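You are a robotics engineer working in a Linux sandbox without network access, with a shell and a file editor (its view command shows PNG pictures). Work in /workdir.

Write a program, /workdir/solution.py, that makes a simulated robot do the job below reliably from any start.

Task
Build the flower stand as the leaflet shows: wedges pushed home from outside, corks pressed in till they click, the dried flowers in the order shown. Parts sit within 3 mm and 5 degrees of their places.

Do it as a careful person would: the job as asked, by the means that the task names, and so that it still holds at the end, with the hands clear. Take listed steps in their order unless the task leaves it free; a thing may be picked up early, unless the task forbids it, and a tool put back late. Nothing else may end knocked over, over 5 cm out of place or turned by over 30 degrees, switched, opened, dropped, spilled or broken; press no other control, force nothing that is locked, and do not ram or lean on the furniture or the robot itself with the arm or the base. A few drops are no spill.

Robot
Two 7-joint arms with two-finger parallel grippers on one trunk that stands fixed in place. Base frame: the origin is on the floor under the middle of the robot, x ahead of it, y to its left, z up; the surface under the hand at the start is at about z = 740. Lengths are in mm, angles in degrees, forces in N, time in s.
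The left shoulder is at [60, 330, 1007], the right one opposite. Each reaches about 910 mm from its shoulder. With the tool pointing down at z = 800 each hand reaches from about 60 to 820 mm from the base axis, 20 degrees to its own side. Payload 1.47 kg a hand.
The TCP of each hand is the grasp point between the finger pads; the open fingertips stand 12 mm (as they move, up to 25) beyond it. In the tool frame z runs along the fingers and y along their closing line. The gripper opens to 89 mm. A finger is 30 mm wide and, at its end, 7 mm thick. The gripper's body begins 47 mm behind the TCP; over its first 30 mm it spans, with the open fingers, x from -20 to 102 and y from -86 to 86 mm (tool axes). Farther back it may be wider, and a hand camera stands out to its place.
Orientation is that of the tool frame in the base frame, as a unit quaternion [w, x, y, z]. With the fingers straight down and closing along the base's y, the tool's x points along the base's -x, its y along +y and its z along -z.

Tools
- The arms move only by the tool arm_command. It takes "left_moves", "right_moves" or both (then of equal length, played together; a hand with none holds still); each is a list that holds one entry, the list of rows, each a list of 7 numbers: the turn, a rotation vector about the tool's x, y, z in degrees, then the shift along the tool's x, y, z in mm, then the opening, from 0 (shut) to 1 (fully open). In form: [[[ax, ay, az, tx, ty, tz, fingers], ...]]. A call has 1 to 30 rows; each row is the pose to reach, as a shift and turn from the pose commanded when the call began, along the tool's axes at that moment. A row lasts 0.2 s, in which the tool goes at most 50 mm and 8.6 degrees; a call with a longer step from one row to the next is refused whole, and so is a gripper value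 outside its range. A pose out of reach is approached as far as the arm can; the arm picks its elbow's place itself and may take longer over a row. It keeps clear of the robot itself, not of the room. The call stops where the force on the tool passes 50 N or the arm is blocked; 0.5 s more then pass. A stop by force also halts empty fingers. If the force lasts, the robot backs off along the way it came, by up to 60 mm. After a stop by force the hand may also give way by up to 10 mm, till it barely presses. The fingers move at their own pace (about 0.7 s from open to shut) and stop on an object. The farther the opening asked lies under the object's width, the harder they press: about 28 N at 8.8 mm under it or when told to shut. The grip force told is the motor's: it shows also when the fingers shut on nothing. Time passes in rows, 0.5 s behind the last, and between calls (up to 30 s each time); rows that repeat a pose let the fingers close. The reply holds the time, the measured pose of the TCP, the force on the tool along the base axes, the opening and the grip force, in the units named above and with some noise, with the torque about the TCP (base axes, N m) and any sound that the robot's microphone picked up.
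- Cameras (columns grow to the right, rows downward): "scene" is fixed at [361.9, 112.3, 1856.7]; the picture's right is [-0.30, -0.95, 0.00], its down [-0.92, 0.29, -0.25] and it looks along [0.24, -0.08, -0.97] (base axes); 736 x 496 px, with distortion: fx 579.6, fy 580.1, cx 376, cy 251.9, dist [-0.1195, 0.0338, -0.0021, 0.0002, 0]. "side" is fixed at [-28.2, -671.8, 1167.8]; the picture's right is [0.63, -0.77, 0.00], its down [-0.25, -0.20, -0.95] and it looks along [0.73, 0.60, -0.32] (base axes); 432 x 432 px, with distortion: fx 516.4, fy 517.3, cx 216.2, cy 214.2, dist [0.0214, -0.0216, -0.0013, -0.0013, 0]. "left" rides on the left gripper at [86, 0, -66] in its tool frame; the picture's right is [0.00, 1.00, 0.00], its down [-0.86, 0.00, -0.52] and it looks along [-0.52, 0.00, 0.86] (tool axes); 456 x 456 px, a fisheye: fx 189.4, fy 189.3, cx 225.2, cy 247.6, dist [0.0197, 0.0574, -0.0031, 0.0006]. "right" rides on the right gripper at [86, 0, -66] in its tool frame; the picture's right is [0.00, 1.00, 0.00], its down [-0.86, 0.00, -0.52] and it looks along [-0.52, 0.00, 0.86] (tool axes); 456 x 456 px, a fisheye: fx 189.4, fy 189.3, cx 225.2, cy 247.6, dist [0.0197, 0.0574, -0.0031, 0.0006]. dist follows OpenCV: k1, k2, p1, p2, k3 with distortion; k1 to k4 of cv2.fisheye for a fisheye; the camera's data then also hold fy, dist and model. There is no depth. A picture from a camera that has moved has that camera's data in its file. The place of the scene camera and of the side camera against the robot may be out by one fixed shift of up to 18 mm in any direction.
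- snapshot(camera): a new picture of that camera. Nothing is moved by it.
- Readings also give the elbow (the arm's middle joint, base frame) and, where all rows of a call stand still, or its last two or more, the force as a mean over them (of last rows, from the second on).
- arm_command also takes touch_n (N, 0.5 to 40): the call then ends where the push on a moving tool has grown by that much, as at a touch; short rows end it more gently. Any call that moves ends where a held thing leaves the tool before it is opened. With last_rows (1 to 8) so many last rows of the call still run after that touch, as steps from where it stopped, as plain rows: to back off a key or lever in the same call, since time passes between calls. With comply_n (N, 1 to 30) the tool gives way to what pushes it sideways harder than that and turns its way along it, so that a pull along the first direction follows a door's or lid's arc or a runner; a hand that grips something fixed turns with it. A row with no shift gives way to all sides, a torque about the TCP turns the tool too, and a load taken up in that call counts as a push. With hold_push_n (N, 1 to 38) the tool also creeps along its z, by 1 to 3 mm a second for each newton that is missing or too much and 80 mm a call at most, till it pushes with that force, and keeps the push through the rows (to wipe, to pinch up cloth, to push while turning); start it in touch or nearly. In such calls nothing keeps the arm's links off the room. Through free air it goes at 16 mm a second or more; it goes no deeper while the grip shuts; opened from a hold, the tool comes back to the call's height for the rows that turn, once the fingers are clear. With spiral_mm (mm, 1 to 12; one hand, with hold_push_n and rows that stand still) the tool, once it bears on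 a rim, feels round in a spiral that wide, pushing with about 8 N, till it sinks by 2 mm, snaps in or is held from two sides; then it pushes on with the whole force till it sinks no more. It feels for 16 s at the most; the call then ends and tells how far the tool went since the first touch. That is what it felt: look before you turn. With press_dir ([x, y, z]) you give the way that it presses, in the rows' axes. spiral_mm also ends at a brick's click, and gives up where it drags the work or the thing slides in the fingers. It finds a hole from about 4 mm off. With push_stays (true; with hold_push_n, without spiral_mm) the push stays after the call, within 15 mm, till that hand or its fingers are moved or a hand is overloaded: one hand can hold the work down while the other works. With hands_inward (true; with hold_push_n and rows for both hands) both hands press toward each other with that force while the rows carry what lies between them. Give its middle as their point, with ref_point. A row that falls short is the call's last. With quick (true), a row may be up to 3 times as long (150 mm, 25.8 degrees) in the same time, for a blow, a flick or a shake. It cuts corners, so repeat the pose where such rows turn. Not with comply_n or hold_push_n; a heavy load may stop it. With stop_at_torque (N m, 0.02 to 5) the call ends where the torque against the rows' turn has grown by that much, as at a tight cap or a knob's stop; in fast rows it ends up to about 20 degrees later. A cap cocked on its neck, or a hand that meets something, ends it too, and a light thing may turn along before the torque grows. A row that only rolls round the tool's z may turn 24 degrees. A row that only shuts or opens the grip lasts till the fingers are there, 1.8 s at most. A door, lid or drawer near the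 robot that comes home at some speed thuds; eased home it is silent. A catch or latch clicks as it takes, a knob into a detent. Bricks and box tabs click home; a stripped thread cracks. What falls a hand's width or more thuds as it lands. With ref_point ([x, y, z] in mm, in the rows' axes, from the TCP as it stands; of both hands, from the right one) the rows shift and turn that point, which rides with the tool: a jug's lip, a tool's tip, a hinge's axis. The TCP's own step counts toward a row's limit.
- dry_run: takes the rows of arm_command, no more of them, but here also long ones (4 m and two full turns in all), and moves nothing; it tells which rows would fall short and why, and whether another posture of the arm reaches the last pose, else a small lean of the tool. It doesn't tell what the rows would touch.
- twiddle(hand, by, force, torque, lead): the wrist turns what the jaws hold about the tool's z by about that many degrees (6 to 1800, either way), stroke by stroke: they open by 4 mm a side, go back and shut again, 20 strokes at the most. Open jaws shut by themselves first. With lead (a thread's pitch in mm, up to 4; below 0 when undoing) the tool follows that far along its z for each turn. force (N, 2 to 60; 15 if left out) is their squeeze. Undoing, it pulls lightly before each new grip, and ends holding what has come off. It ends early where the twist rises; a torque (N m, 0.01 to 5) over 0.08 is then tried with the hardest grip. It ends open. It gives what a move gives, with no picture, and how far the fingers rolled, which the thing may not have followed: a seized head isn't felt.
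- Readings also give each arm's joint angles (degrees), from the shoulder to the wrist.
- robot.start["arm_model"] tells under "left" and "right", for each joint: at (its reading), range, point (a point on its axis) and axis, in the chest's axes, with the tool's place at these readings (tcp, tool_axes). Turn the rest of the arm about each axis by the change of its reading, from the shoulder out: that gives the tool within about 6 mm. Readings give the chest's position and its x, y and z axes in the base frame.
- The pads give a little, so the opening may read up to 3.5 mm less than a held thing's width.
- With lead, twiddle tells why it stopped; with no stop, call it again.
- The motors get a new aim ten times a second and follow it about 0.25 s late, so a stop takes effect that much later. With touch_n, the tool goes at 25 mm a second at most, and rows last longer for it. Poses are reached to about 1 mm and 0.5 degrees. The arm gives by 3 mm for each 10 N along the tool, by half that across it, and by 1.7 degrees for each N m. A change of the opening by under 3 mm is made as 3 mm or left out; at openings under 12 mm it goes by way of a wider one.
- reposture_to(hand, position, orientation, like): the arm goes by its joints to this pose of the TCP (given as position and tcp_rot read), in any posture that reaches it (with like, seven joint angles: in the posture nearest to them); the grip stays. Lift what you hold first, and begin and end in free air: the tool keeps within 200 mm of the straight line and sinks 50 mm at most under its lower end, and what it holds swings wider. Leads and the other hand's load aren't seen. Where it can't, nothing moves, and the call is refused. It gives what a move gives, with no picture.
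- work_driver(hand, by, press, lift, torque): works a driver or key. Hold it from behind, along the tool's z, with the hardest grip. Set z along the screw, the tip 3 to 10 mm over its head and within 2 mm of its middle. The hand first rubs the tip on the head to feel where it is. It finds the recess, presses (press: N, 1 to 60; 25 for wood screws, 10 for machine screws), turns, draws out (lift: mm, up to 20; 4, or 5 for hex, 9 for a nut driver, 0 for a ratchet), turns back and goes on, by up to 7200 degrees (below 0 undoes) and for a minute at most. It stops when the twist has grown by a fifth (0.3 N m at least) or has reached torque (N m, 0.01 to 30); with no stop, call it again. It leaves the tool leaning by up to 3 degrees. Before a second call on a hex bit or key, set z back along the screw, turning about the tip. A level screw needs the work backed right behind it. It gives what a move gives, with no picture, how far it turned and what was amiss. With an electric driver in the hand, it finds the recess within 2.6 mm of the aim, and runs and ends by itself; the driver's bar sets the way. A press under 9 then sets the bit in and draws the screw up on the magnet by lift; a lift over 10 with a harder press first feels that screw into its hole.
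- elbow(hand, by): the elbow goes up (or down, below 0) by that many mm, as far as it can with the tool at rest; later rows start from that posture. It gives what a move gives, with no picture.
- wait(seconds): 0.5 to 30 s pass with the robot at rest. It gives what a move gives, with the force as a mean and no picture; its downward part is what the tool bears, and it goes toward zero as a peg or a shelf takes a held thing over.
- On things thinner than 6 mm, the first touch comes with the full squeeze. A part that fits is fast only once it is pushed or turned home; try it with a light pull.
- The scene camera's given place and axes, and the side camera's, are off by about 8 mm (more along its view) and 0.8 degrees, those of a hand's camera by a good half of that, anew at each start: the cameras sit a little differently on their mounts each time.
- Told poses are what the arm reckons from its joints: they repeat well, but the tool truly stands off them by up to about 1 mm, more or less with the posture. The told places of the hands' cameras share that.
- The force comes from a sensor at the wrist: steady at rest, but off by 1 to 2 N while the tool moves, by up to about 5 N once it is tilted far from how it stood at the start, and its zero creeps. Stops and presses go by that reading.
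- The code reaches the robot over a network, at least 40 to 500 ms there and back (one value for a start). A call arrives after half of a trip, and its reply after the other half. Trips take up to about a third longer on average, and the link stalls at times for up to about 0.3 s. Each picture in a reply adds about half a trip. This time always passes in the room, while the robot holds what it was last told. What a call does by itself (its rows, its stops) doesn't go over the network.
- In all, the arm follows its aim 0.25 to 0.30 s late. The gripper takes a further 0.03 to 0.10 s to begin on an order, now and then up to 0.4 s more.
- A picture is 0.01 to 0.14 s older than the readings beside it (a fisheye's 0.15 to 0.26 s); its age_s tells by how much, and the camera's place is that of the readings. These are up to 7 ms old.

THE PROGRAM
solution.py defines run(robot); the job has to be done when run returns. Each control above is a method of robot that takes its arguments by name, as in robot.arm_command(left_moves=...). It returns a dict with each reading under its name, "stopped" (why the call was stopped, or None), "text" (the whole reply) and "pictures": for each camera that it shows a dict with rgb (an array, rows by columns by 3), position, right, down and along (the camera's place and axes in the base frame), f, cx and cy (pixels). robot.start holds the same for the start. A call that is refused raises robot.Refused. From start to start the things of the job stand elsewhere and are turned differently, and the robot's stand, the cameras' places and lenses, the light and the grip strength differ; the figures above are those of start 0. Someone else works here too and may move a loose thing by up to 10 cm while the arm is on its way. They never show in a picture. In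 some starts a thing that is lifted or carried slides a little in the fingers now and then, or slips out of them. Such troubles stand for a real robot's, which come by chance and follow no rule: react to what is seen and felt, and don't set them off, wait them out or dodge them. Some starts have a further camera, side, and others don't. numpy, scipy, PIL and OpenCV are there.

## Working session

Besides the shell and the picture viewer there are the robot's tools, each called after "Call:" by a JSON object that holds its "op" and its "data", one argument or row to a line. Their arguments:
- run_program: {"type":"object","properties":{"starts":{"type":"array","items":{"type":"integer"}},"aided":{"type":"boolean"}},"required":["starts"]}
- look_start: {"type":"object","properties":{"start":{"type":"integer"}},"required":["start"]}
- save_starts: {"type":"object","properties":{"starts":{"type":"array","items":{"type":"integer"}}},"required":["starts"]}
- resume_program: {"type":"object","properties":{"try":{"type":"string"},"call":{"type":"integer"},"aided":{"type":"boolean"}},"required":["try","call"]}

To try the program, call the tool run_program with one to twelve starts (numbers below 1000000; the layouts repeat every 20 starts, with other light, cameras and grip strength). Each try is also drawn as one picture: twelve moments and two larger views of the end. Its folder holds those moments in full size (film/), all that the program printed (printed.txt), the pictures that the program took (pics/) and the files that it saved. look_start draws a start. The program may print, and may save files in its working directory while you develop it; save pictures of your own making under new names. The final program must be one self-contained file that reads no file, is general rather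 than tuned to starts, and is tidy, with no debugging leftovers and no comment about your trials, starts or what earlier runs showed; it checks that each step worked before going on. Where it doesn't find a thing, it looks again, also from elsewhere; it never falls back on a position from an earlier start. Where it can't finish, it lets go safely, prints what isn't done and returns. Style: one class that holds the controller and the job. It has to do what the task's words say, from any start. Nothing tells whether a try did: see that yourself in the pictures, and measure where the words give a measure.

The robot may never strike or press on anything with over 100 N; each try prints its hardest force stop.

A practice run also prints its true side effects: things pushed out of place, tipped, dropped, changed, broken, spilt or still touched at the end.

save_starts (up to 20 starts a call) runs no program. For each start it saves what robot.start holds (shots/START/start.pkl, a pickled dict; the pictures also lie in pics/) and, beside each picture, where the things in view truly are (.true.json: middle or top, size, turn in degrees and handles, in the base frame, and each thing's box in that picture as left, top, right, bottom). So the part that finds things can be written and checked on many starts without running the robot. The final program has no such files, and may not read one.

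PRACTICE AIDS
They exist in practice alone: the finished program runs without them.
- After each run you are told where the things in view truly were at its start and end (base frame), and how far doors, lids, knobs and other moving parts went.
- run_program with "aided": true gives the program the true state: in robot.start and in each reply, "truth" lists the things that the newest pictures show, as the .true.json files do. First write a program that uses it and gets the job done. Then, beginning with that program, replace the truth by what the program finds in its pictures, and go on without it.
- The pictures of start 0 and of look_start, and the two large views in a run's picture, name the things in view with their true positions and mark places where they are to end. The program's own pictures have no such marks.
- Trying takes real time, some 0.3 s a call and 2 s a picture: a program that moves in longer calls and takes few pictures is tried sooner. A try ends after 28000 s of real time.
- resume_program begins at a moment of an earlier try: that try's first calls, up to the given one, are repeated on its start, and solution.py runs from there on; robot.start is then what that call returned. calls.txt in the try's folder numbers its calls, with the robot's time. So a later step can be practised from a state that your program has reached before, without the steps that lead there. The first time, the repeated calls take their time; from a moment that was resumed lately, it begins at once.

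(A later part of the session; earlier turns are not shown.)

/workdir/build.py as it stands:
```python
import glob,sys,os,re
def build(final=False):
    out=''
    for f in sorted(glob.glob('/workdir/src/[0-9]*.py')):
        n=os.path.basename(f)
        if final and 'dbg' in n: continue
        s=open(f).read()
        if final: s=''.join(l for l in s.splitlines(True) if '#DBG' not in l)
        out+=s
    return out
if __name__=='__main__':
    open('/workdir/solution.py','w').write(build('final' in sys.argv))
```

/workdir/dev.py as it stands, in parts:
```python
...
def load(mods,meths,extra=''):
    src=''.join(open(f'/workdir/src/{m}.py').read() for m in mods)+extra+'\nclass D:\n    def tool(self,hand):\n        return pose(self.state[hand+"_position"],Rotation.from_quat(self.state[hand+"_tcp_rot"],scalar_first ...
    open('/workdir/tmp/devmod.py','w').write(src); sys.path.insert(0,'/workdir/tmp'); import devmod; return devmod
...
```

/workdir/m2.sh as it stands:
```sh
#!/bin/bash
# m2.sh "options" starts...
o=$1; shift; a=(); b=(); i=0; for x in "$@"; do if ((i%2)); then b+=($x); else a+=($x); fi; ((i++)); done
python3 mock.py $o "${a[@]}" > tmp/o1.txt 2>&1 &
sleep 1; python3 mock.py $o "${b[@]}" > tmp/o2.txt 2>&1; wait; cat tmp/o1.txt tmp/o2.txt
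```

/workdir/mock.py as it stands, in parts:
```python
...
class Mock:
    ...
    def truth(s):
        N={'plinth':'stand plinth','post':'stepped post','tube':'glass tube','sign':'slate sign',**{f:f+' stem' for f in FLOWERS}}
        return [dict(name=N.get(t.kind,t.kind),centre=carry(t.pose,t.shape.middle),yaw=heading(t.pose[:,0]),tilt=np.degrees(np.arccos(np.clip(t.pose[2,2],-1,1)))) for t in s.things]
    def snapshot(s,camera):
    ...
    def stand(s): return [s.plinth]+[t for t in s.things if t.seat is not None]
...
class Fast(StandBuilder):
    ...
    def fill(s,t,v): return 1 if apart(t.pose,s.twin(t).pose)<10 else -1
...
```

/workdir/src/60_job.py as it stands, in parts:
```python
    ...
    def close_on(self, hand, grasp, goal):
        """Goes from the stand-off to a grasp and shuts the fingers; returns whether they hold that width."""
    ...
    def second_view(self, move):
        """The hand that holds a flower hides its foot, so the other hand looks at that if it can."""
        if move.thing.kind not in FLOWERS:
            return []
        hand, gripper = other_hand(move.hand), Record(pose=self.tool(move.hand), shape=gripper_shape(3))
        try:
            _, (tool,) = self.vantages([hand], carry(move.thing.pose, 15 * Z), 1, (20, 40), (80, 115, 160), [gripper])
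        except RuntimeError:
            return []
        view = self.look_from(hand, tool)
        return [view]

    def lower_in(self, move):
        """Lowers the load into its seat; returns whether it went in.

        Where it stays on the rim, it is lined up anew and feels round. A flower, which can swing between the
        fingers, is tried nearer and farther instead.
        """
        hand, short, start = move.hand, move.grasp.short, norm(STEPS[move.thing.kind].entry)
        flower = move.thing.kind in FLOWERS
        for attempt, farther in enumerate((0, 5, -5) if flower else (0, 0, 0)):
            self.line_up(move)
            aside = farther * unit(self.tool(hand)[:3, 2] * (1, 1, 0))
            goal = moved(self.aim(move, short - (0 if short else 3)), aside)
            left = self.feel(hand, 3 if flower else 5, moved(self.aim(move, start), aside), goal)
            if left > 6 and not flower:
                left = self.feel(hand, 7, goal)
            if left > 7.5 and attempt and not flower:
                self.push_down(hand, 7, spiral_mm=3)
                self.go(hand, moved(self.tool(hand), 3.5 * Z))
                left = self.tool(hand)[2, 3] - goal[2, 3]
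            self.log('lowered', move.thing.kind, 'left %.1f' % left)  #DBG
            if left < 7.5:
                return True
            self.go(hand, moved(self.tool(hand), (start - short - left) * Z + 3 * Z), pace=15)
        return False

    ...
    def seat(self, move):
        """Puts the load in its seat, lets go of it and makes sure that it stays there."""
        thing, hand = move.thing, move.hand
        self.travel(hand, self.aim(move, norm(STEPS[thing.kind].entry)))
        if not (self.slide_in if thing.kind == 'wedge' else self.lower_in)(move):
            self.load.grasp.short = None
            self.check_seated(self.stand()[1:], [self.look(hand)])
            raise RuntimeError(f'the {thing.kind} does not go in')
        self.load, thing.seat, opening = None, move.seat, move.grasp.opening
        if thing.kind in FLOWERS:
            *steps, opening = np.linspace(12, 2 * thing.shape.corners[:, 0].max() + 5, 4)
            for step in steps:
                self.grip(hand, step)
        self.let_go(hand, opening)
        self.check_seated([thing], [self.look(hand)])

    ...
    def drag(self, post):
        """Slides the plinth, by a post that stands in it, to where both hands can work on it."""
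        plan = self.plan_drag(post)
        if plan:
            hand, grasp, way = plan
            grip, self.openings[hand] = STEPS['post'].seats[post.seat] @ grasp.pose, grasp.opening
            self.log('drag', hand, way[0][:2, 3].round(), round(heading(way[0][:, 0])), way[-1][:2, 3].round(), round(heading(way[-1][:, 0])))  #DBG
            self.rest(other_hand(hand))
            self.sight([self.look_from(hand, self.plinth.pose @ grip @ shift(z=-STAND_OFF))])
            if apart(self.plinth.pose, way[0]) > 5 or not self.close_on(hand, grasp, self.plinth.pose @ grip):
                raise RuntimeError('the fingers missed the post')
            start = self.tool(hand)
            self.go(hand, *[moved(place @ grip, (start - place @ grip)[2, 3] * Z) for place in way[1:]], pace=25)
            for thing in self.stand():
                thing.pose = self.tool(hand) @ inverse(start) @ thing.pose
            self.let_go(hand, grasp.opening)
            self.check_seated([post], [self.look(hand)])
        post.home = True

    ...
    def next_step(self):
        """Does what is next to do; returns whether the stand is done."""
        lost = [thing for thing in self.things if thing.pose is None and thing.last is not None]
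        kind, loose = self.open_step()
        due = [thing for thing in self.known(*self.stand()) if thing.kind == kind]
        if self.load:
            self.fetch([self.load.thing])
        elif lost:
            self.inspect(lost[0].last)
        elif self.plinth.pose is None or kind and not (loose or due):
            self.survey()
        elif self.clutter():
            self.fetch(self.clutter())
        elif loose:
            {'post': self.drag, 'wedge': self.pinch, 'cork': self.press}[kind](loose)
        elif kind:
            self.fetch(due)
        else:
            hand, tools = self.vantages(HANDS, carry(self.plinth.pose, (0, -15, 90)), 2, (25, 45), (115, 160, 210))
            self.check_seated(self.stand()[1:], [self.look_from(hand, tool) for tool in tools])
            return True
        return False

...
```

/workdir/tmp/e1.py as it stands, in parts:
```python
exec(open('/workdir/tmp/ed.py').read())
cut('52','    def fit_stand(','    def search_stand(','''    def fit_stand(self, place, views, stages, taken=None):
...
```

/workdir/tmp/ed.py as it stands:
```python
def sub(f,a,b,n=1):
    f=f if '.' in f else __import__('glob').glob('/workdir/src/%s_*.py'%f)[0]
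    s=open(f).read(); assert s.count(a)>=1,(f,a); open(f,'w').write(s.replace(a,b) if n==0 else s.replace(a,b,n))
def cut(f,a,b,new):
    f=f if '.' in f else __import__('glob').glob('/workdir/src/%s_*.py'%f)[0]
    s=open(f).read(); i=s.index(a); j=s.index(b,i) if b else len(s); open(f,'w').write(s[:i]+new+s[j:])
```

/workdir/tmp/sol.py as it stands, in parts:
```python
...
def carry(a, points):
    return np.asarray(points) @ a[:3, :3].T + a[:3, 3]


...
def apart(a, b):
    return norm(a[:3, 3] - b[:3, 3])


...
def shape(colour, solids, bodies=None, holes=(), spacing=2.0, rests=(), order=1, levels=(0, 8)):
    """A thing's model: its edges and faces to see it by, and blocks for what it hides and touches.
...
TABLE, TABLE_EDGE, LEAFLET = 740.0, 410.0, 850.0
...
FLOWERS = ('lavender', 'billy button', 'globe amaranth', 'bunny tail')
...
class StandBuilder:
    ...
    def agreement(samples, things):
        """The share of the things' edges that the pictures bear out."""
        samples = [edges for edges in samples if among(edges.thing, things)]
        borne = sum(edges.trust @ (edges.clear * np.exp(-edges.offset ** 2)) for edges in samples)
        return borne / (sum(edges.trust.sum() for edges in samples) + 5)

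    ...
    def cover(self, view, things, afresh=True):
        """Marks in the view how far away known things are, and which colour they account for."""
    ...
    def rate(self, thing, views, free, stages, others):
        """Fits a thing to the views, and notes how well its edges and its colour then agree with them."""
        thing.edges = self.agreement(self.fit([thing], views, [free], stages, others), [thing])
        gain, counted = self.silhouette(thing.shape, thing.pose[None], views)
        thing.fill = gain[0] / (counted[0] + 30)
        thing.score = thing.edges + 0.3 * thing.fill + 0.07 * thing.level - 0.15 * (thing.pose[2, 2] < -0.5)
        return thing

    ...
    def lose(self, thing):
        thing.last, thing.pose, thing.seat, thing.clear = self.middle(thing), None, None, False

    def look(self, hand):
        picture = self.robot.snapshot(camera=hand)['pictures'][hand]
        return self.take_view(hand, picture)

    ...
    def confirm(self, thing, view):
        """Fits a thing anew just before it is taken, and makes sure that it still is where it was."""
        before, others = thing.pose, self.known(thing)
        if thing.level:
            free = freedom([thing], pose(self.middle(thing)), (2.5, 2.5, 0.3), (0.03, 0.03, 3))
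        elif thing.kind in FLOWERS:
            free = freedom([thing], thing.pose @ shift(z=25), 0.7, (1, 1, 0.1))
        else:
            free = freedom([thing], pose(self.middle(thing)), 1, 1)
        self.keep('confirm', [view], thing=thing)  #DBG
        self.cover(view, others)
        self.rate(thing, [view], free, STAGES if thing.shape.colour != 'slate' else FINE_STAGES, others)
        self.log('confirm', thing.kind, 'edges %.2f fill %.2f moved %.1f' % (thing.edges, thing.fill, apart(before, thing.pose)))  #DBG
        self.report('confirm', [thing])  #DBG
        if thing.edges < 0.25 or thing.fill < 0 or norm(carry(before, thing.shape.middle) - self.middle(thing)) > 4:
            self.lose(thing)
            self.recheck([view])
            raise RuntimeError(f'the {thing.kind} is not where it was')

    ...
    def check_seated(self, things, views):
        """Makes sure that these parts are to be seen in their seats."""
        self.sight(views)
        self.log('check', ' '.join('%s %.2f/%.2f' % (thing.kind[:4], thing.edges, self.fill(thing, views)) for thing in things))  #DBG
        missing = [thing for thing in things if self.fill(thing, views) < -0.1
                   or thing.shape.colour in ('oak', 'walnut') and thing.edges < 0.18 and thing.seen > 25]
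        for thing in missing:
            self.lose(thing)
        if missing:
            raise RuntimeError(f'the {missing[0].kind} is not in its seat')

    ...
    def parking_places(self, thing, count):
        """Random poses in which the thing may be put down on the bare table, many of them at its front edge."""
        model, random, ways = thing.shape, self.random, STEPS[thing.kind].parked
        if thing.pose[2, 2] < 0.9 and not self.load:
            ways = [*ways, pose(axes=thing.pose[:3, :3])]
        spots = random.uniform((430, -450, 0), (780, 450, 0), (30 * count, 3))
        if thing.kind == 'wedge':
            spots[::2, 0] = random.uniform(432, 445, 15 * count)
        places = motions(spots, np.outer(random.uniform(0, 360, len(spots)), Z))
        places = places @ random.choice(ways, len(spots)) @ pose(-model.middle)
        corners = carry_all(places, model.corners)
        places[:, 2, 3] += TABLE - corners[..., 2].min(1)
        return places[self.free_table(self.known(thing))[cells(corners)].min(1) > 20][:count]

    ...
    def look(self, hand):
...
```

```bash
cd /workdir; python3 - <<'EOF'
exec(open('/workdir/tmp/ed.py').read())
sub('60',"""            self.check_seated(self.stand()[1:], [self.look(hand)])
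            raise RuntimeError(f'the {thing.kind} does""","""            raise RuntimeError(f'the {thing.kind} does""")
sub('52',"""        if self.load:
            slid =""","""        if self.load and (len(views) > 1 or self.load.thing.kind not in FLOWERS):
            slid =""")
sub('52',"""self.fill(thing, views) < -0.1
                   or thing.shape.colour in ('oak', 'walnut') and thing.edges < 0.18 and thing.seen > 25]""","""self.fill(thing, views) < -0.1 and thing.edges < 0.3
                   or len(things) == 1 and thing.kind == 'post' and thing.edges < 0.18 and thing.seen > 25]""")
sub('60',"""            if apart(self.plinth.pose, way[0]) > 5 or not self.close_on(hand, grasp, self.plinth.pose @ grip):
                raise""","""            if apart(self.plinth.pose, way[0]) > 5:
                raise RuntimeError('the stand has moved')
            if not self.close_on(hand, grasp, self.plinth.pose @ grip):
                self.lose(post)
                raise""")
sub('60',"(0, 5, -5) if flower","(0, 5, -5, 10, -10) if flower")
sub('60',"(20, 40), (80, 115, 160), [gripper])","(20, 40, 55), (80, 115, 160, 210, 260), [gripper])")
sub('55',"places[:, 2, 3] += TABLE - corners[..., 2].min(1)","places[:, 2, 3] += TABLE + 8 * (thing.kind in FLOWERS) - corners[..., 2].min(1)")
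sub('mock.py',"centre=carry(t.pose,t.shape.middle),yaw","centre=carry(t.pose,(t.shape.corners.min(0)+t.shape.corners.max(0))/2),yaw")
EOF
time ./m2.sh "" 0 16 10 12 2>&1 | tail -40 | cut -c1-900
```

```text
Not done: sign (the sign is not where it was).
== 0: sim 1746s cpu 77 real 111 calls 643 missing ['sign'] parks 1
    
    834.8 the sign is not where it was | 874.1 the sign is not where it was | 913.3 the sign is not where it was | 951.8 the sign is not where it was | 994.0 the sign is not where it was | 1032.5 the sign is not where it was | 1070.4 the sign is not where it was | 1111.2 the sign is not where it was | 1155.7 the sign is not where it was | 1195.1 the sign is not where it was | 1236.9 the sign is not where it was | 1275.4 the sign is not where it was | 1301.7 the sign is not where it was | 1331.9 the sign is not where it was | 1354.5 the sign is not where it was | 1383.5 the sign is not where it was
Not done: sign (the sign is not where it was).
== 10: sim 1509s cpu 77 real 109 calls 582 missing ['sign'] parks 1
    124 HIT load/plinth [500. 159. 852.] | 469 spiral tube | 501 HIT load/pale rail [514. 126. 883.] | 516 spiral tube
    125.0 the post is not in its seat | 803.9 the sign is not where it was | 824.8 the sign is not where it was | 849.3 the sign is not where it was | 874.0 the sign is not where it was | 901.2 the sign is not where it was | 928.7 the sign is not where it was | 953.3 the sign is not where it was | 984.4 the sign is not where it was | 1010.3 the sign is not where it was | 1048.4 the sign is not where it was | 1076.4 the sign is not where it was | 1121.1 the sign is not where it was | 1151.9 the sign is not where it was | 1181.8 the sign is not where it was | 1208.5 the sign is not where it was | 12
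Not done: sign (the sign is not where it was).
== 16: sim 1835s cpu 86 real 123 calls 651 missing ['sign'] parks 3
    
    921.3 the sign is not where it was | 966.1 the sign is not where it was | 1001.0 the sign is not where it was | 1019.7 the sign is not where it was | 1043.7 the sign is not where it was | 1073.3 the sign is not where it was | 1104.2 the sign is not where it was | 1123.9 the sign is not where it was | 1153.0 the sign is not where it was | 1200.8 the sign is not where it was | 1231.4 the sign is not where it was | 1258.4 the sign is not where it was | 1304.7 the sign is not where it was | 1348.6 the sign is not where it was | 1382.0 the sign is not where it was | 1404.7 the sign is not where it 
Not done: sign (the sign is not where it was).
== 12: sim 1997s cpu 123 real 163 calls 765 missing ['sign'] parks 8
    889 HIT load/table [ 777. -573.  781.]
    167.2 the post is not in its seat | 1015.7 the cork is not where it was | 1288.7 the cork is not where it was | 1509.6 the sign is not where it was | 1529.0 the sign is not where it was | 1548.5 the sign is not where it was | 1574.4 the sign is not where it was | 1591.6 the sign is not where it was | 1610.6 the sign is not where it was | 1634.6 the sign is not where it was | 1661.0 the sign is not where it was | 1685.5 the sign is not where it was | 1707.5 the sign is not where it was | 1727.7 the sign is not where it was | 1752.1 the sign is not where it was | 1778.3 the sign is not where it 
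real	4m46.991s
user	8m22.107s
sys	0m1.498s
```

```bash
cd /workdir; grep -E "confirm sign edges|laid out sign|search sign" tmp/mock0/log.txt | head -8 | cut -c1-200; grep -E "confirm sign edges" tmp/mock10/log.txt tmp/mock16/log.txt | head -6; ls runs; ls runs/007_start*/ | head -30
```

```text
  37.5 laid out sign fill -1.11 edges 0.34
 834.8 confirm sign edges 0.27 fill -0.55 moved 0.2
 858.1 laid out sign fill -0.56 edges 0.35
 874.1 confirm sign edges 0.27 fill -0.55 moved 0.0
 895.7 laid out sign fill 0.83 edges 0.42
 913.3 confirm sign edges 0.26 fill -0.67 moved 0.6
 935.8 laid out sign fill 0.84 edges 0.47
 951.8 confirm sign edges 0.27 fill -0.55 moved 0.1
tmp/mock10/log.txt: 803.9 confirm sign edges 0.27 fill -0.66 moved 0.2
tmp/mock10/log.txt: 824.8 confirm sign edges 0.26 fill -0.66 moved 0.0
tmp/mock10/log.txt: 849.3 confirm sign edges 0.35 fill -0.68 moved 0.4
tmp/mock10/log.txt: 874.0 confirm sign edges 0.34 fill -0.77 moved 0.4
tmp/mock10/log.txt: 901.2 confirm sign edges 0.34 fill -0.68 moved 0.4
tmp/mock10/log.txt: 928.7 confirm sign edges 0.35 fill -0.68 moved 0.5
002_start0
003_start0
004_start0
004_start1
004_start2
005_start0
005_start1
005_start12
005_start14
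005_start15
005_start16
005_start17
005_start18
005_start3
005_start5
005_start7
005_start9
006_start0
006_start20
006_start40
007_start0
007_start100
007_start20
007_start40
007_start60
007_start80
runs/007_start0/:
calls.txt
film
film.png
log.txt
pics
printed.txt
shots.pkl
solution.py

runs/007_start100/:
calls.txt
film
film.png
log.txt
pics
printed.txt
shots.pkl
solution.py

runs/007_start20/:
calls.txt
film
film.png
log.txt
pics
printed.txt
shots.pkl
solution.py
```

```bash
cd /workdir; python3 - <<'EOF'
exec(open('/workdir/tmp/ed.py').read())
sub('52',"""        self.cover(view, others)
        self.rate(thing, [view], free, STAGES if thing.shape.colour != 'slate' else FINE_STAGES, others)
""","""        samples = self.fit([thing], [view], [free], STAGES if thing.shape.colour != 'slate' else FINE_STAGES, others)
        thing.edges, thing.fill = self.agreement(samples, [thing]), self.fill(thing, [view])
""")
sub('52',"if thing.edges < 0.25 or thing.fill < 0 or","if thing.edges < 0.18 or thing.fill < -0.1 or")
EOF
time ./m2.sh "" 0 10 2>&1 | tail -40 | cut -c1-600; python3 build.py; python3 -c "import solution"; grep -n "LIMIT" solution.py
```

```text
The flower stand is built.
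== 0: sim 875s cpu 60 real 79 calls 357 missing [] parks 1
    
    
The flower stand is built.
== 10: sim 847s cpu 59 real 78 calls 360 missing [] parks 1
    125 HIT load/plinth [500. 159. 852.] | 469 spiral tube | 501 HIT load/pale rail [514. 126. 883.] | 516 spiral tube
    125.8 the post is not in its seat
367:JOINT_LIMITS = np.array([[-170, -110, -170, 24, -170, -85, -169], [170, 110, 170, 168, 170, 170, 169]])
574:            joints = np.clip(joints + np.degrees(change), JOINT_LIMITS[0], JOINT_LIMITS[1])
1978:LIMIT = 950
1986:        if builder.state['time'] > LIMIT:
real	1m20.015s
user	2m36.339s
sys	0m0.972s
```

```bash
cd /workdir; python3 - <<'EOF'
exec(open('/workdir/tmp/ed.py').read())
sub('91',"if builder.state['time'] > LIMIT:","if builder.state['time'] > LIMIT or builder.setbacks > 8:")
EOF
python3 build.py; python3 -c "import solution"
```

```text
(no output)
```

Call:
{"op": "run_program", "data": {
  "starts": [22,24,26,28,30,31,33,39,120,25,32,37],
  "aided": true
}}

```text
start 22: the program ran to its end; ended at 444 s after 161 calls; force stops 0; side effects: stand tube2 broken; picture: runs/008_start22/film.png
truly, at the start (base frame, mm): stand plinth middle [610.0, -82.0, 751.0], turned -173.0 degrees; slate sign middle [550.0, -320.0, 763.0], turned -90.0 degrees; stepped post middle [547.0, 112.0, 794.0], turned -162.0 degrees; stepped post middle [601.0, 184.0, 802.0], turned 82.0 degrees; dark rail middle [628.0, 370.0, 761.0], turned 0.0 degrees; pale rail middle [628.0, 285.0, 761.0], turned 0.0 degrees; wedge middle [505.0, -387.0, 750.0], turned 53.0 degrees; wedge middle [576.0, -374.0, 758.0], turned -99.0 degrees; glass tube middle [649.0, -241.0, 794.0], turned 57.0 degrees; glass tube middle [685.0, -292.0, 794.0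], turned -90.0 degrees; glass tube middle [648.0, -359.0, 794.0], turned 124.0 degrees; glass tube middle [675.0, -455.0, 786.0], turned 91.0 degrees; lavender stem middle [752.0, -346.0, 830.0], turned -90.0 degrees; billy button stem middle [751.0, -234.0, 819.0], turned -90.0 degrees; globe amaranth stem middle [751.0, -402.0, 820.0], turned -90.0 degrees; bunny tail stem middle [752.0, -290.0, 826.0], turned -90.0 degrees
truly, at the end (base frame, mm): stand plinth middle [511.0, -38.0, 751.0], turned -80.0 degrees; slate sign middle [550.0, -320.0, 763.0], turned -90.0 degrees; stepped post middle [547.0, -138.0, 800.0], turned -80.0 degrees; stepped post middle [510.0, 67.0, 800.0], turned 100.0 degrees; dark rail middle [529.0, -35.0, 787.0], turned -80.0 degrees; pale rail middle [529.0, -35.0, 825.0], turned -80.0 degrees; wedge middle [509.0, 72.0, 840.0], turned 100.0 degrees; wedge middle [548.0, -141.0, 840.0], turned -80.0 degrees; glass tube middle [649.0, -241.0, 794.0], turned 57.0 degrees; glass tube middle [685.0, -292.0, 794.0], turned -90.0 degrees; glass tube middle [-7316.0, 22602.0, -59955.0], turned -8.0 degrees; glass tube middle [526.0, -13.0, 808.0], turned 126.0 degrees; lavender stem middle [752.0, -346.0, 830.0], turned -90.0 degrees; billy button stem middle [751.0, -234.0, 819.0], turned -90.0 degrees; globe amaranth stem middle [751.0, -402.0, 820.0], turned -90.0 degrees; bunny tail stem middle [752.0, -290.0, 826.0], turned -90.0 degrees
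Not done: tube, cork, lavender, billy button, globe amaranth, bunny tail, sign (debug time limit).
t 443.8 setbacks 9

start 24: the program ran to its end; ended at 867 s after 353 calls; force stops 0; side effects: none; picture: runs/008_start24/film.png
truly, at the start (base frame, mm): stand plinth middle [662.0, 113.0, 751.0], turned 70.0 degrees; slate sign middle [500.0, -170.0, 763.0], turned -90.0 degrees; stepped post middle [567.0, 317.0, 802.0], turned 175.0 degrees; stepped post middle [735.0, 326.0, 794.0], turned 7.0 degrees; dark rail middle [562.0, 481.0, 761.0], turned -2.0 degrees; pale rail middle [559.0, 396.0, 761.0], turned -2.0 degrees; wedge middle [452.0, -179.0, 754.0], turned -11.0 degrees; wedge middle [595.0, -299.0, 756.0], turned 77.0 degrees; glass tube middle [635.0, -86.0, 794.0], turned -90.0 degrees; glass tube middle [635.0, -142.0, 794.0], turned -90.0 degrees; glass tube middle [596.0, -215.0, 794.0], turned -173.0 degrees; glass tube middle [635.0, -254.0, 794.0], turned -90.0 degrees; lavender stem middle [701.0, -197.0, 830.0], turned -90.0 degrees; billy button stem middle [701.0, -85.0, 819.0], turned -90.0 degrees; globe amaranth stem middle [701.0, -253.0, 820.0], turned -90.0 degrees; bunny tail stem middle [701.0, -141.0, 826.0], turned -90.0 degrees
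truly, at the end (base frame, mm): stand plinth middle [515.0, 97.0, 751.0], turned -59.0 degrees; slate sign middle [500.0, -170.0, 763.0], turned -90.0 degrees; stepped post middle [477.0, 195.0, 800.0], turned -59.0 degrees; stepped post middle [584.0, 17.0, 800.0], turned -59.0 degrees; dark rail middle [530.0, 106.0, 787.0], turned -59.0 degrees; pale rail middle [530.0, 107.0, 825.0], turned -59.0 degrees; wedge middle [474.0, 199.0, 840.0], turned 122.0 degrees; wedge middle [586.0, 15.0, 840.0], turned -59.0 degrees; glass tube middle [496.0, 162.0, 808.0], turned -35.0 degrees; glass tube middle [541.0, 88.0, 808.0], turned -61.0 degrees; glass tube middle [564.0, 50.0, 808.0], turned -155.0 degrees; glass tube middle [564.0, 50.0, 895.0], turned -95.0 degrees; lavender stem middle [701.0, -197.0, 830.0], turned -90.0 degrees; billy button stem middle [701.0, -85.0, 819.0], turned -90.0 degrees; globe amaranth stem middle [701.0, -253.0, 820.0], turned -90.0 degrees; bunny tail stem middle [701.0, -141.0, 826.0], turned -90.0 degrees
Not done: tube, cork, lavender, billy button, globe amaranth, bunny tail, sign (debug time limit).
t 867.4 setbacks 9

start 26: the program ran to its end; ended at 613 s after 241 calls; force stops 0; side effects: none; picture: runs/008_start26/film.png
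truly, at the start (base frame, mm): stand plinth middle [643.0, 23.0, 751.0], turned 58.0 degrees; slate sign middle [500.0, -270.0, 763.0], turned -90.0 degrees; stepped post middle [461.0, 222.0, 794.0], turned 103.0 degrees; stepped post middle [649.0, 268.0, 802.0], turned -81.0 degrees; dark rail middle [657.0, 406.0, 761.0], turned -1.0 degrees; pale rail middle [656.0, 321.0, 761.0], turned -1.0 degrees; wedge middle [462.0, -183.0, 756.0], turned 169.0 degrees; wedge middle [667.0, -318.0, 758.0], turned 77.0 degrees; glass tube middle [455.0, -397.0, 786.0], turned -129.0 degrees; glass tube middle [743.0, -237.0, 786.0], turned -166.0 degrees; glass tube middle [473.0, -341.0, 794.0], turned -151.0 degrees; glass tube middle [518.0, -403.0, 786.0], turned -76.0 degrees; lavender stem middle [702.0, -296.0, 830.0], turned -90.0 degrees; billy button stem middle [701.0, -184.0, 819.0], turned -90.0 degrees; globe amaranth stem middle [701.0, -352.0, 820.0], turned -90.0 degrees; bunny tail stem middle [702.0, -240.0, 826.0], turned -90.0 degrees
truly, at the end (base frame, mm): stand plinth middle [522.0, 22.0, 751.0], turned -69.0 degrees; slate sign middle [500.0, -270.0, 763.0], turned -90.0 degrees; stepped post middle [501.0, 126.0, 800.0], turned -69.0 degrees; stepped post middle [577.0, -68.0, 800.0], turned 111.0 degrees; dark rail middle [539.0, 30.0, 787.0], turned -69.0 degrees; pale rail middle [539.0, 30.0, 825.0], turned -69.0 degrees; wedge middle [500.0, 130.0, 840.0], turned 111.0 degrees; wedge middle [579.0, -72.0, 840.0], turned -69.0 degrees; glass tube middle [455.0, -397.0, 786.0], turned -129.0 degrees; glass tube middle [743.0, -237.0, 786.0], turned -166.0 degrees; glass tube middle [473.0, -341.0, 794.0], turned -151.0 degrees; glass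 tube middle [548.0, 2.0, 842.0], turned 12.0 degrees; lavender stem middle [594.0, -495.0, 745.0], turned 161.0 degrees; billy button stem middle [701.0, -184.0, 819.0], turned -90.0 degrees; globe amaranth stem middle [652.0, 128.0, 746.0], turned 113.0 degrees; bunny tail stem middle [701.0, -240.0, 826.0], turned -90.0 degrees
Not done: tube, cork, lavender, billy button, globe amaranth, bunny tail, sign (debug time limit).
t 612.9 setbacks 9

start 28: the program ran to its end; ended at 581 s after 222 calls; force stops 0; side effects: none; picture: runs/008_start28/film.png
truly, at the start (base frame, mm): stand plinth middle [569.0, 44.0, 751.0], turned -154.0 degrees; slate sign middle [500.0, -220.0, 763.0], turned -90.0 degrees; stepped post middle [488.0, 258.0, 802.0], turned 151.0 degrees; stepped post middle [542.0, 253.0, 802.0], turned -179.0 degrees; dark rail middle [562.0, 457.0, 761.0], turned 1.0 degrees; pale rail middle [563.0, 372.0, 761.0], turned 1.0 degrees; wedge middle [461.0, -183.0, 755.0], turned 167.0 degrees; wedge middle [501.0, -358.0, 743.0], turned -159.0 degrees; glass tube middle [592.0, -110.0, 794.0], turned 69.0 degrees; glass tube middle [722.0, -88.0, 786.0], turned 31.0 degrees; glass tube middle [548.0, -86.0, 786.0], turned -96.0 degrees; glass tube middle [744.0, -306.0, 786.0], turned -163.0 degrees; lavender stem middle [701.0, -247.0, 830.0], turned -90.0 degrees; billy button stem middle [701.0, -135.0, 819.0], turned -90.0 degrees; globe amaranth stem middle [701.0, -303.0, 820.0], turned -90.0 degrees; bunny tail stem middle [701.0, -191.0, 826.0], turned -90.0 degrees
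truly, at the end (base frame, mm): stand plinth middle [543.0, 71.0, 751.0], turned -48.0 degrees; slate sign middle [500.0, -220.0, 763.0], turned -90.0 degrees; stepped post middle [627.0, 6.0, 800.0], turned 132.0 degrees; stepped post middle [487.0, 160.0, 800.0], turned -48.0 degrees; dark rail middle [557.0, 83.0, 787.0], turned -48.0 degrees; pale rail middle [557.0, 83.0, 825.0], turned -48.0 degrees; wedge middle [484.0, 162.0, 840.0], turned 133.0 degrees; wedge middle [629.0, 3.0, 840.0], turned -49.0 degrees; glass tube middle [592.0, -110.0, 794.0], turned 69.0 degrees; glass tube middle [722.0, -88.0, 786.0], turned 31.0 degrees; glass tube middle [496.0, 5.0, 764.0], turned -62.0 degrees; glass tube middle [744.0, -306.0, 786.0], turned -163.0 degrees; lavender stem middle [701.0, -247.0, 830.0], turned -90.0 degrees; billy button stem middle [701.0, -135.0, 819.0], turned -90.0 degrees; globe amaranth stem middle [701.0, -303.0, 820.0], turned -90.0 degrees; bunny tail stem middle [701.0, -191.0, 826.0], turned -90.0 degrees
Not done: tube, cork, lavender, billy button, globe amaranth, bunny tail, sign (debug time limit).
t 580.8 setbacks 9

start 30: the program ran to its end; ended at 811 s after 298 calls; force stops 1, the hardest at 50 N; side effects: stand wedge0 on the floor; stand wedge1 on the floor; picture: runs/008_start30/film.png
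truly, at the start (base frame, mm): stand plinth middle [681.0, 54.0, 751.0], turned 111.0 degrees; slate sign middle [550.0, -220.0, 763.0], turned -90.0 degrees; stepped post middle [536.0, 256.0, 802.0], turned -70.0 degrees; stepped post middle [614.0, 273.0, 802.0], turned -73.0 degrees; dark rail middle [621.0, 444.0, 761.0], turned -6.0 degrees; pale rail middle [612.0, 360.0, 761.0], turned -6.0 degrees; wedge middle [568.0, -157.0, 758.0], turned 63.0 degrees; wedge middle [711.0, -352.0, 750.0], turned -155.0 degrees; glass tube middle [522.0, -134.0, 794.0], turned -8.0 degrees; glass tube middle [685.0, -192.0, 794.0], turned -90.0 degrees; glass tube middle [685.0, -248.0, 794.0], turned -90.0 degrees; glass tube middle [791.0, -348.0, 786.0], turned 4.0 degrees; lavender stem middle [752.0, -246.0, 830.0], turned -90.0 degrees; billy button stem middle [751.0, -134.0, 819.0], turned -90.0 degrees; globe amaranth stem middle [751.0, -302.0, 820.0], turned -90.0 degrees; bunny tail stem middle [751.0, -190.0, 826.0], turned -90.0 degrees
truly, at the end (base frame, mm): stand plinth middle [539.0, 80.0, 751.0], turned -56.0 degrees; slate sign middle [550.0, -220.0, 763.0], turned -90.0 degrees; stepped post middle [611.0, 3.0, 800.0], turned 124.0 degrees; stepped post middle [496.0, 176.0, 800.0], turned -56.0 degrees; dark rail middle [554.0, 89.0, 787.0], turned -57.0 degrees; pale rail middle [554.0, 89.0, 825.0], turned -56.0 degrees; wedge middle [421.0, 67.0, 3.0], turned 155.0 degrees; wedge middle [539.0, 205.0, 6.0], turned -145.0 degrees; glass tube middle [522.0, -134.0, 794.0], turned -8.0 degrees; glass tube middle [685.0, -192.0, 794.0], turned -90.0 degrees; glass tube middle [685.0, -248.0, 794.0], turned -90.0 degrees; glass tube middle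 [791.0, -348.0, 786.0], turned 4.0 degrees; lavender stem middle [752.0, -246.0, 830.0], turned -90.0 degrees; billy button stem middle [751.0, -134.0, 819.0], turned -90.0 degrees; globe amaranth stem middle [751.0, -302.0, 820.0], turned -90.0 degrees; bunny tail stem middle [751.0, -190.0, 826.0], turned -90.0 degrees
Not done: wedge, tube, cork, lavender, billy button, globe amaranth, bunny tail, sign (cork, wedge, wedge not found).
t 810.5 setbacks 8

start 31: the program ran to its end; ended at 528 s after 217 calls; force stops 0; side effects: stand tube2 broken; picture: runs/008_start31/film.png
truly, at the start (base frame, mm): stand plinth middle [673.0, 58.0, 751.0], turned -161.0 degrees; slate sign middle [500.0, -220.0, 763.0], turned -90.0 degrees; stepped post middle [718.0, 206.0, 794.0], turned -122.0 degrees; stepped post middle [639.0, 270.0, 802.0], turned 147.0 degrees; dark rail middle [590.0, 455.0, 761.0], turned 7.0 degrees; pale rail middle [601.0, 371.0, 761.0], turned 7.0 degrees; wedge middle [458.0, -159.0, 755.0], turned 23.0 degrees; wedge middle [455.0, -317.0, 754.0], turned -32.0 degrees; glass tube middle [691.0, -51.0, 753.0], turned 178.0 degrees; glass tube middle [635.0, -192.0, 794.0], turned -90.0 degrees; glass tube middle [598.0, -292.0, 794.0], turned 93.0 degrees; glass tube middle [577.0, -352.0, 786.0], turned -80.0 degrees; lavender stem middle [701.0, -247.0, 830.0], turned -90.0 degrees; billy button stem middle [701.0, -135.0, 819.0], turned -90.0 degrees; globe amaranth stem middle [701.0, -303.0, 820.0], turned -90.0 degrees; bunny tail stem middle [701.0, -191.0, 826.0], turned -90.0 degrees
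truly, at the end (base frame, mm): stand plinth middle [531.0, 70.0, 751.0], turned -62.0 degrees; slate sign middle [500.0, -220.0, 763.0], turned -90.0 degrees; stepped post middle [498.0, 171.0, 800.0], turned -62.0 degrees; stepped post middle [595.0, -13.0, 800.0], turned -62.0 degrees; dark rail middle [547.0, 79.0, 787.0], turned -62.0 degrees; pale rail middle [547.0, 80.0, 825.0], turned -62.0 degrees; wedge middle [598.0, -17.0, 840.0], turned -62.0 degrees; wedge middle [496.0, 175.0, 840.0], turned 118.0 degrees; glass tube middle [536.0, 98.0, 808.0], turned -60.0 degrees; glass tube middle [635.0, -192.0, 794.0], turned -90.0 degrees; glass tube middle [-7393.0, 22716.0, -60006.0], turned -110.0 degrees; glass tube middle [577.0, -352.0, 786.0], turned -80.0 degrees; lavender stem middle [702.0, -247.0, 830.0], turned -90.0 degrees; billy button stem middle [701.0, -135.0, 819.0], turned -90.0 degrees; globe amaranth stem middle [701.0, -303.0, 820.0], turned -90.0 degrees; bunny tail stem middle [701.0, -191.0, 826.0], turned -90.0 degrees
Not done: tube, cork, lavender, billy button, globe amaranth, bunny tail, sign (debug time limit).
t 528.2 setbacks 9

start 33: the program ran to its end; ended at 238 s after 87 calls; force stops 0; side effects: none; picture: runs/008_start33/film.png
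truly, at the start (base frame, mm): stand plinth middle [642.0, -78.0, 751.0], turned 52.0 degrees; slate sign middle [500.0, -370.0, 763.0], turned -90.0 degrees; stepped post middle [531.0, 151.0, 803.0], turned -92.0 degrees; stepped post middle [703.0, 168.0, 802.0], turned 117.0 degrees; dark rail middle [601.0, 314.0, 761.0], turned -2.0 degrees; pale rail middle [598.0, 229.0, 761.0], turned -2.0 degrees; wedge middle [528.0, -303.0, 758.0], turned 74.0 degrees; wedge middle [456.0, -504.0, 750.0], turned -8.0 degrees; glass tube middle [612.0, -547.0, 752.0], turned -4.0 degrees; glass tube middle [739.0, -236.0, 786.0], turned -176.0 degrees; glass tube middle [720.0, -187.0, 752.0], turned 177.0 degrees; glass tube middle [528.0, -204.0, 753.0], turned -169.0 degrees; lavender stem middle [702.0, -396.0, 830.0], turned -90.0 degrees; billy button stem middle [701.0, -284.0, 819.0], turned -90.0 degrees; globe amaranth stem middle [701.0, -452.0, 820.0], turned -90.0 degrees; bunny tail stem middle [702.0, -340.0, 826.0], turned -90.0 degrees
truly, at the end (base frame, mm): stand plinth middle [583.0, -50.0, 751.0], turned -71.0 degrees; slate sign middle [500.0, -370.0, 763.0], turned -90.0 degrees; stepped post middle [567.0, 54.0, 800.0], turned 109.0 degrees; stepped post middle [634.0, -143.0, 816.0], turned 109.0 degrees; dark rail middle [600.0, -45.0, 796.0], turned -71.0 degrees; pale rail middle [602.0, -47.0, 850.0], turned -72.0 degrees; wedge middle [528.0, -303.0, 758.0], turned 74.0 degrees; wedge middle [456.0, -504.0, 750.0], turned -8.0 degrees; glass tube middle [612.0, -547.0, 752.0], turned -4.0 degrees; glass tube middle [739.0, -236.0, 786.0], turned -176.0 degrees; glass tube middle [720.0, -187.0, 752.0], turned 177.0 degrees; glass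 tube middle [528.0, -204.0, 753.0], turned -169.0 degrees; lavender stem middle [702.0, -396.0, 830.0], turned -90.0 degrees; billy button stem middle [701.0, -284.0, 819.0], turned -90.0 degrees; globe amaranth stem middle [701.0, -452.0, 820.0], turned -90.0 degrees; bunny tail stem middle [702.0, -340.0, 826.0], turned -90.0 degrees
Not done: pale rail, wedge, tube, cork, lavender, billy button, globe amaranth, bunny tail, sign (debug time limit).
t 237.7 setbacks 9

start 39: the program ran to its end; ended at 673 s after 268 calls; force stops 0; side effects: none; picture: runs/008_start39/film.png
truly, at the start (base frame, mm): stand plinth middle [656.0, 94.0, 751.0], turned 166.0 degrees; slate sign middle [500.0, -170.0, 763.0], turned -90.0 degrees; stepped post middle [622.0, 292.0, 802.0], turned 21.0 degrees; stepped post middle [733.0, 258.0, 802.0], turned -176.0 degrees; dark rail middle [643.0, 434.0, 761.0], turned -12.0 degrees; pale rail middle [625.0, 351.0, 761.0], turned -12.0 degrees; wedge middle [451.0, -166.0, 743.0], turned -69.0 degrees; wedge middle [497.0, -219.0, 758.0], turned 167.0 degrees; glass tube middle [595.0, -282.0, 794.0], turned 140.0 degrees; glass tube middle [635.0, -142.0, 794.0], turned -90.0 degrees; glass tube middle [635.0, -198.0, 794.0], turned -90.0 degrees; glass tube middle [744.0, -293.0, 786.0], turned 172.0 degrees; lavender stem middle [701.0, -197.0, 830.0], turned -90.0 degrees; billy button stem middle [701.0, -85.0, 819.0], turned -90.0 degrees; globe amaranth stem middle [701.0, -253.0, 820.0], turned -90.0 degrees; bunny tail stem middle [701.0, -141.0, 826.0], turned -90.0 degrees
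truly, at the end (base frame, mm): stand plinth middle [476.0, 92.0, 751.0], turned -97.0 degrees; slate sign middle [505.0, -169.0, 763.0], turned -90.0 degrees; stepped post middle [482.0, -13.0, 800.0], turned 83.0 degrees; stepped post middle [506.0, 193.0, 800.0], turned 83.0 degrees; dark rail middle [493.0, 91.0, 787.0], turned -97.0 degrees; pale rail middle [494.0, 90.0, 825.0], turned -97.0 degrees; wedge middle [507.0, 201.0, 840.0], turned 83.0 degrees; wedge middle [481.0, -17.0, 840.0], turned -97.0 degrees; glass tube middle [491.0, 69.0, 808.0], turned -176.0 degrees; glass tube middle [485.0, 24.0, 808.0], turned -129.0 degrees; glass tube middle [711.0, 162.0, 753.0], turned -176.0 degrees; glass tube middle [745.0, -293.0, 786.0], turned 172.0 degrees; lavender stem middle [705.0, -196.0, 830.0], turned -90.0 degrees; billy button stem middle [705.0, -84.0, 819.0], turned -90.0 degrees; globe amaranth stem middle [705.0, -252.0, 820.0], turned -90.0 degrees; bunny tail stem middle [705.0, -140.0, 826.0], turned -90.0 degrees
Not done: tube, cork, lavender, billy button, globe amaranth, bunny tail, sign (debug time limit).
t 673.2 setbacks 9

start 120: the program ran to its end; ended at 686 s after 276 calls; force stops 0; side effects: none; picture: runs/008_start120/film.png
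truly, at the start (base frame, mm): stand plinth middle [575.0, 46.0, 751.0], turned 174.0 degrees; slate sign middle [500.0, -270.0, 763.0], turned -90.0 degrees; stepped post middle [601.0, 281.0, 802.0], turned -136.0 degrees; stepped post middle [739.0, 157.0, 794.0], turned -156.0 degrees; dark rail middle [669.0, 417.0, 761.0], turned -19.0 degrees; pale rail middle [641.0, 337.0, 761.0], turned -19.0 degrees; wedge middle [500.0, -188.0, 758.0], turned 90.0 degrees; wedge middle [457.0, -296.0, 750.0], turned 78.0 degrees; glass tube middle [779.0, -112.0, 752.0], turned 127.0 degrees; glass tube middle [458.0, -356.0, 786.0], turned 140.0 degrees; glass tube middle [529.0, -336.0, 794.0], turned 39.0 degrees; glass tube middle [530.0, -444.0, 753.0], turned 178.0 degrees; lavender stem middle [702.0, -296.0, 830.0], turned -90.0 degrees; billy button stem middle [701.0, -184.0, 819.0], turned -90.0 degrees; globe amaranth stem middle [701.0, -352.0, 820.0], turned -90.0 degrees; bunny tail stem middle [702.0, -240.0, 826.0], turned -90.0 degrees
truly, at the end (base frame, mm): stand plinth middle [565.0, -42.0, 751.0], turned -76.0 degrees; slate sign middle [503.0, -296.0, 763.0], turned -88.0 degrees; stepped post middle [608.0, -139.0, 800.0], turned -76.0 degrees; stepped post middle [558.0, 63.0, 800.0], turned 104.0 degrees; dark rail middle [583.0, -39.0, 787.0], turned -76.0 degrees; pale rail middle [583.0, -38.0, 825.0], turned -76.0 degrees; wedge middle [610.0, -148.0, 840.0], turned -76.0 degrees; wedge middle [603.0, 119.0, 743.0], turned -28.0 degrees; glass tube middle [567.0, 25.0, 808.0], turned 59.0 degrees; glass tube middle [588.0, -60.0, 808.0], turned -149.0 degrees; glass tube middle [577.0, -18.0, 808.0], turned 50.0 degrees; glass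 tube middle [598.0, -103.0, 808.0], turned -116.0 degrees; lavender stem middle [706.0, -317.0, 830.0], turned -93.0 degrees; billy button stem middle [699.0, -204.0, 819.0], turned -88.0 degrees; globe amaranth stem middle [707.0, -373.0, 820.0], turned -89.0 degrees; bunny tail stem middle [703.0, -261.0, 826.0], turned -91.0 degrees
Not done: cork, lavender, billy button, globe amaranth, bunny tail, sign (debug time limit).
t 686.0 setbacks 9

start 25: the program ran to its end; ended at 796 s after 344 calls; force stops 0; side effects: stand wedge1 on the floor; picture: runs/008_start25/film.png
truly, at the start (base frame, mm): stand plinth middle [567.0, 72.0, 751.0], turned 30.0 degrees; slate sign middle [500.0, -220.0, 763.0], turned -90.0 degrees; stepped post middle [551.0, 257.0, 802.0], turned 118.0 degrees; stepped post middle [667.0, 313.0, 802.0], turned -10.0 degrees; dark rail middle [641.0, 462.0, 761.0], turned 11.0 degrees; pale rail middle [658.0, 379.0, 761.0], turned 11.0 degrees; wedge middle [747.0, -160.0, 750.0], turned 138.0 degrees; wedge middle [591.0, -359.0, 743.0], turned -21.0 degrees; glass tube middle [679.0, -409.0, 753.0], turned 180.0 degrees; glass tube middle [736.0, -408.0, 753.0], turned -176.0 degrees; glass tube middle [729.0, -87.0, 786.0], turned -4.0 degrees; glass tube middle [635.0, -304.0, 794.0], turned -90.0 degrees; lavender stem middle [701.0, -246.0, 830.0], turned -90.0 degrees; billy button stem middle [701.0, -134.0, 819.0], turned -90.0 degrees; globe amaranth stem middle [701.0, -302.0, 820.0], turned -90.0 degrees; bunny tail stem middle [701.0, -190.0, 826.0], turned -90.0 degrees
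truly, at the end (base frame, mm): stand plinth middle [530.0, 92.0, 751.0], turned -47.0 degrees; slate sign middle [494.0, -223.0, 763.0], turned -89.0 degrees; stepped post middle [472.0, 180.0, 800.0], turned 133.0 degrees; stepped post middle [615.0, 29.0, 800.0], turned -47.0 degrees; dark rail middle [543.0, 105.0, 787.0], turned -47.0 degrees; pale rail middle [544.0, 105.0, 825.0], turned -47.0 degrees; wedge middle [617.0, 27.0, 840.0], turned -47.0 degrees; wedge middle [59.0, -897.0, 3.0], turned -132.0 degrees; glass tube middle [679.0, -409.0, 753.0], turned 180.0 degrees; glass tube middle [736.0, -408.0, 753.0], turned -176.0 degrees; glass tube middle [729.0, -87.0, 786.0], turned -4.0 degrees; glass tube middle [631.0, -304.0, 794.0], turned -89.0 degrees; lavender stem middle [696.0, -244.0, 830.0], turned -89.0 degrees; billy button stem middle [693.0, -137.0, 819.0], turned -66.0 degrees; globe amaranth stem middle [696.0, -300.0, 820.0], turned -89.0 degrees; bunny tail stem middle [699.0, 88.0, 746.0], turned -137.0 degrees
Not done: wedge, tube, cork, lavender, billy button, globe amaranth, bunny tail, sign (wedge not found).
t 795.6 setbacks 5

start 32: the program ran to its end; ended at 975 s after 409 calls; force stops 0; side effects: none; picture: runs/008_start32/film.png
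truly, at the start (base frame, mm): stand plinth middle [661.0, -113.0, 751.0], turned 167.0 degrees; slate sign middle [500.0, -370.0, 763.0], turned -90.0 degrees; stepped post middle [626.0, -4.0, 760.0], turned 79.0 degrees; stepped post middle [528.0, 0.0, 748.0], turned 166.0 degrees; dark rail middle [611.0, 287.0, 761.0], turned 3.0 degrees; pale rail middle [614.0, 202.0, 761.0], turned 3.0 degrees; wedge middle [449.0, -356.0, 743.0], turned -55.0 degrees; wedge middle [446.0, -489.0, 743.0], turned 61.0 degrees; glass tube middle [742.0, -362.0, 786.0], turned 166.0 degrees; glass tube middle [751.0, -553.0, 753.0], turned -160.0 degrees; glass tube middle [625.0, -189.0, 763.0], turned 122.0 degrees; glass tube middle [536.0, -504.0, 786.0], turned 41.0 degrees; lavender stem middle [701.0, -397.0, 830.0], turned -90.0 degrees; billy button stem middle [701.0, -285.0, 819.0], turned -90.0 degrees; globe amaranth stem middle [701.0, -453.0, 820.0], turned -90.0 degrees; bunny tail stem middle [701.0, -341.0, 826.0], turned -90.0 degrees
truly, at the end (base frame, mm): stand plinth middle [558.0, -75.0, 751.0], turned -84.0 degrees; slate sign middle [503.0, -372.0, 763.0], turned -89.0 degrees; stepped post middle [587.0, -176.0, 800.0], turned -84.0 degrees; stepped post middle [565.0, 31.0, 800.0], turned 96.0 degrees; dark rail middle [577.0, -72.0, 787.0], turned -84.0 degrees; pale rail middle [577.0, -72.0, 825.0], turned -84.0 degrees; wedge middle [565.0, 36.0, 840.0], turned 97.0 degrees; wedge middle [588.0, -179.0, 840.0], turned -84.0 degrees; glass tube middle [575.0, -49.0, 808.0], turned -96.0 degrees; glass tube middle [748.0, -185.0, 753.0], turned -2.0 degrees; glass tube middle [579.0, -93.0, 808.0], turned -25.0 degrees; glass tube middle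 [584.0, -137.0, 808.0], turned 85.0 degrees; lavender stem middle [704.0, -394.0, 830.0], turned -89.0 degrees; billy button stem middle [703.0, -283.0, 819.0], turned -89.0 degrees; globe amaranth stem middle [704.0, -451.0, 820.0], turned -89.0 degrees; bunny tail stem middle [704.0, -340.0, 826.0], turned -89.0 degrees
Not done: tube, cork, lavender, billy button, globe amaranth, bunny tail, sign (debug time limit).
t 975.2 setbacks 6

start 37: the program ran to its end; ended at 581 s after 265 calls; force stops 0; side effects: stand wedge1 on the floor; picture: runs/008_start37/film.png
truly, at the start (base frame, mm): stand plinth middle [651.0, 73.0, 751.0], turned 17.0 degrees; slate sign middle [550.0, -220.0, 763.0], turned -90.0 degrees; stepped post middle [857.0, 255.0, 748.0], turned -1.0 degrees; stepped post middle [670.0, 261.0, 802.0], turned 159.0 degrees; dark rail middle [650.0, 425.0, 761.0], turned 0.0 degrees; pale rail middle [650.0, 340.0, 761.0], turned 0.0 degrees; wedge middle [706.0, -91.0, 750.0], turned 175.0 degrees; wedge middle [574.0, -237.0, 758.0], turned -94.0 degrees; glass tube middle [601.0, -88.0, 786.0], turned 131.0 degrees; glass tube middle [540.0, -85.0, 786.0], turned -165.0 degrees; glass tube middle [791.0, -344.0, 786.0], turned -93.0 degrees; glass tube middle [667.0, -397.0, 752.0], turned -4.0 degrees; lavender stem middle [752.0, -246.0, 830.0], turned -90.0 degrees; billy button stem middle [751.0, -134.0, 819.0], turned -90.0 degrees; globe amaranth stem middle [751.0, -302.0, 820.0], turned -90.0 degrees; bunny tail stem middle [751.0, -190.0, 826.0], turned -90.0 degrees
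truly, at the end (base frame, mm): stand plinth middle [532.0, 69.0, 751.0], turned -48.0 degrees; slate sign middle [550.0, -220.0, 763.0], turned -90.0 degrees; stepped post middle [477.0, 158.0, 800.0], turned 132.0 degrees; stepped post middle [615.0, 3.0, 800.0], turned 132.0 degrees; dark rail middle [546.0, 81.0, 787.0], turned -48.0 degrees; pale rail middle [546.0, 80.0, 825.0], turned -48.0 degrees; wedge middle [475.0, 161.0, 840.0], turned 132.0 degrees; wedge middle [288.0, 249.0, 10.0], turned 150.0 degrees; glass tube middle [601.0, -88.0, 786.0], turned 131.0 degrees; glass tube middle [540.0, -85.0, 786.0], turned -165.0 degrees; glass tube middle [791.0, -344.0, 786.0], turned -93.0 degrees; glass tube middle [667.0, -397.0, 752.0], turned -4.0 degrees; lavender stem middle [752.0, -247.0, 830.0], turned -90.0 degrees; billy button stem middle [752.0, -135.0, 819.0], turned -90.0 degrees; globe amaranth stem middle [752.0, -303.0, 820.0], turned -90.0 degrees; bunny tail stem middle [752.0, -191.0, 826.0], turned -90.0 degrees
Not done: wedge, tube, cork, lavender, billy button, globe amaranth, bunny tail, sign (cork, wedge not found).
t 581.2 setbacks 1
```

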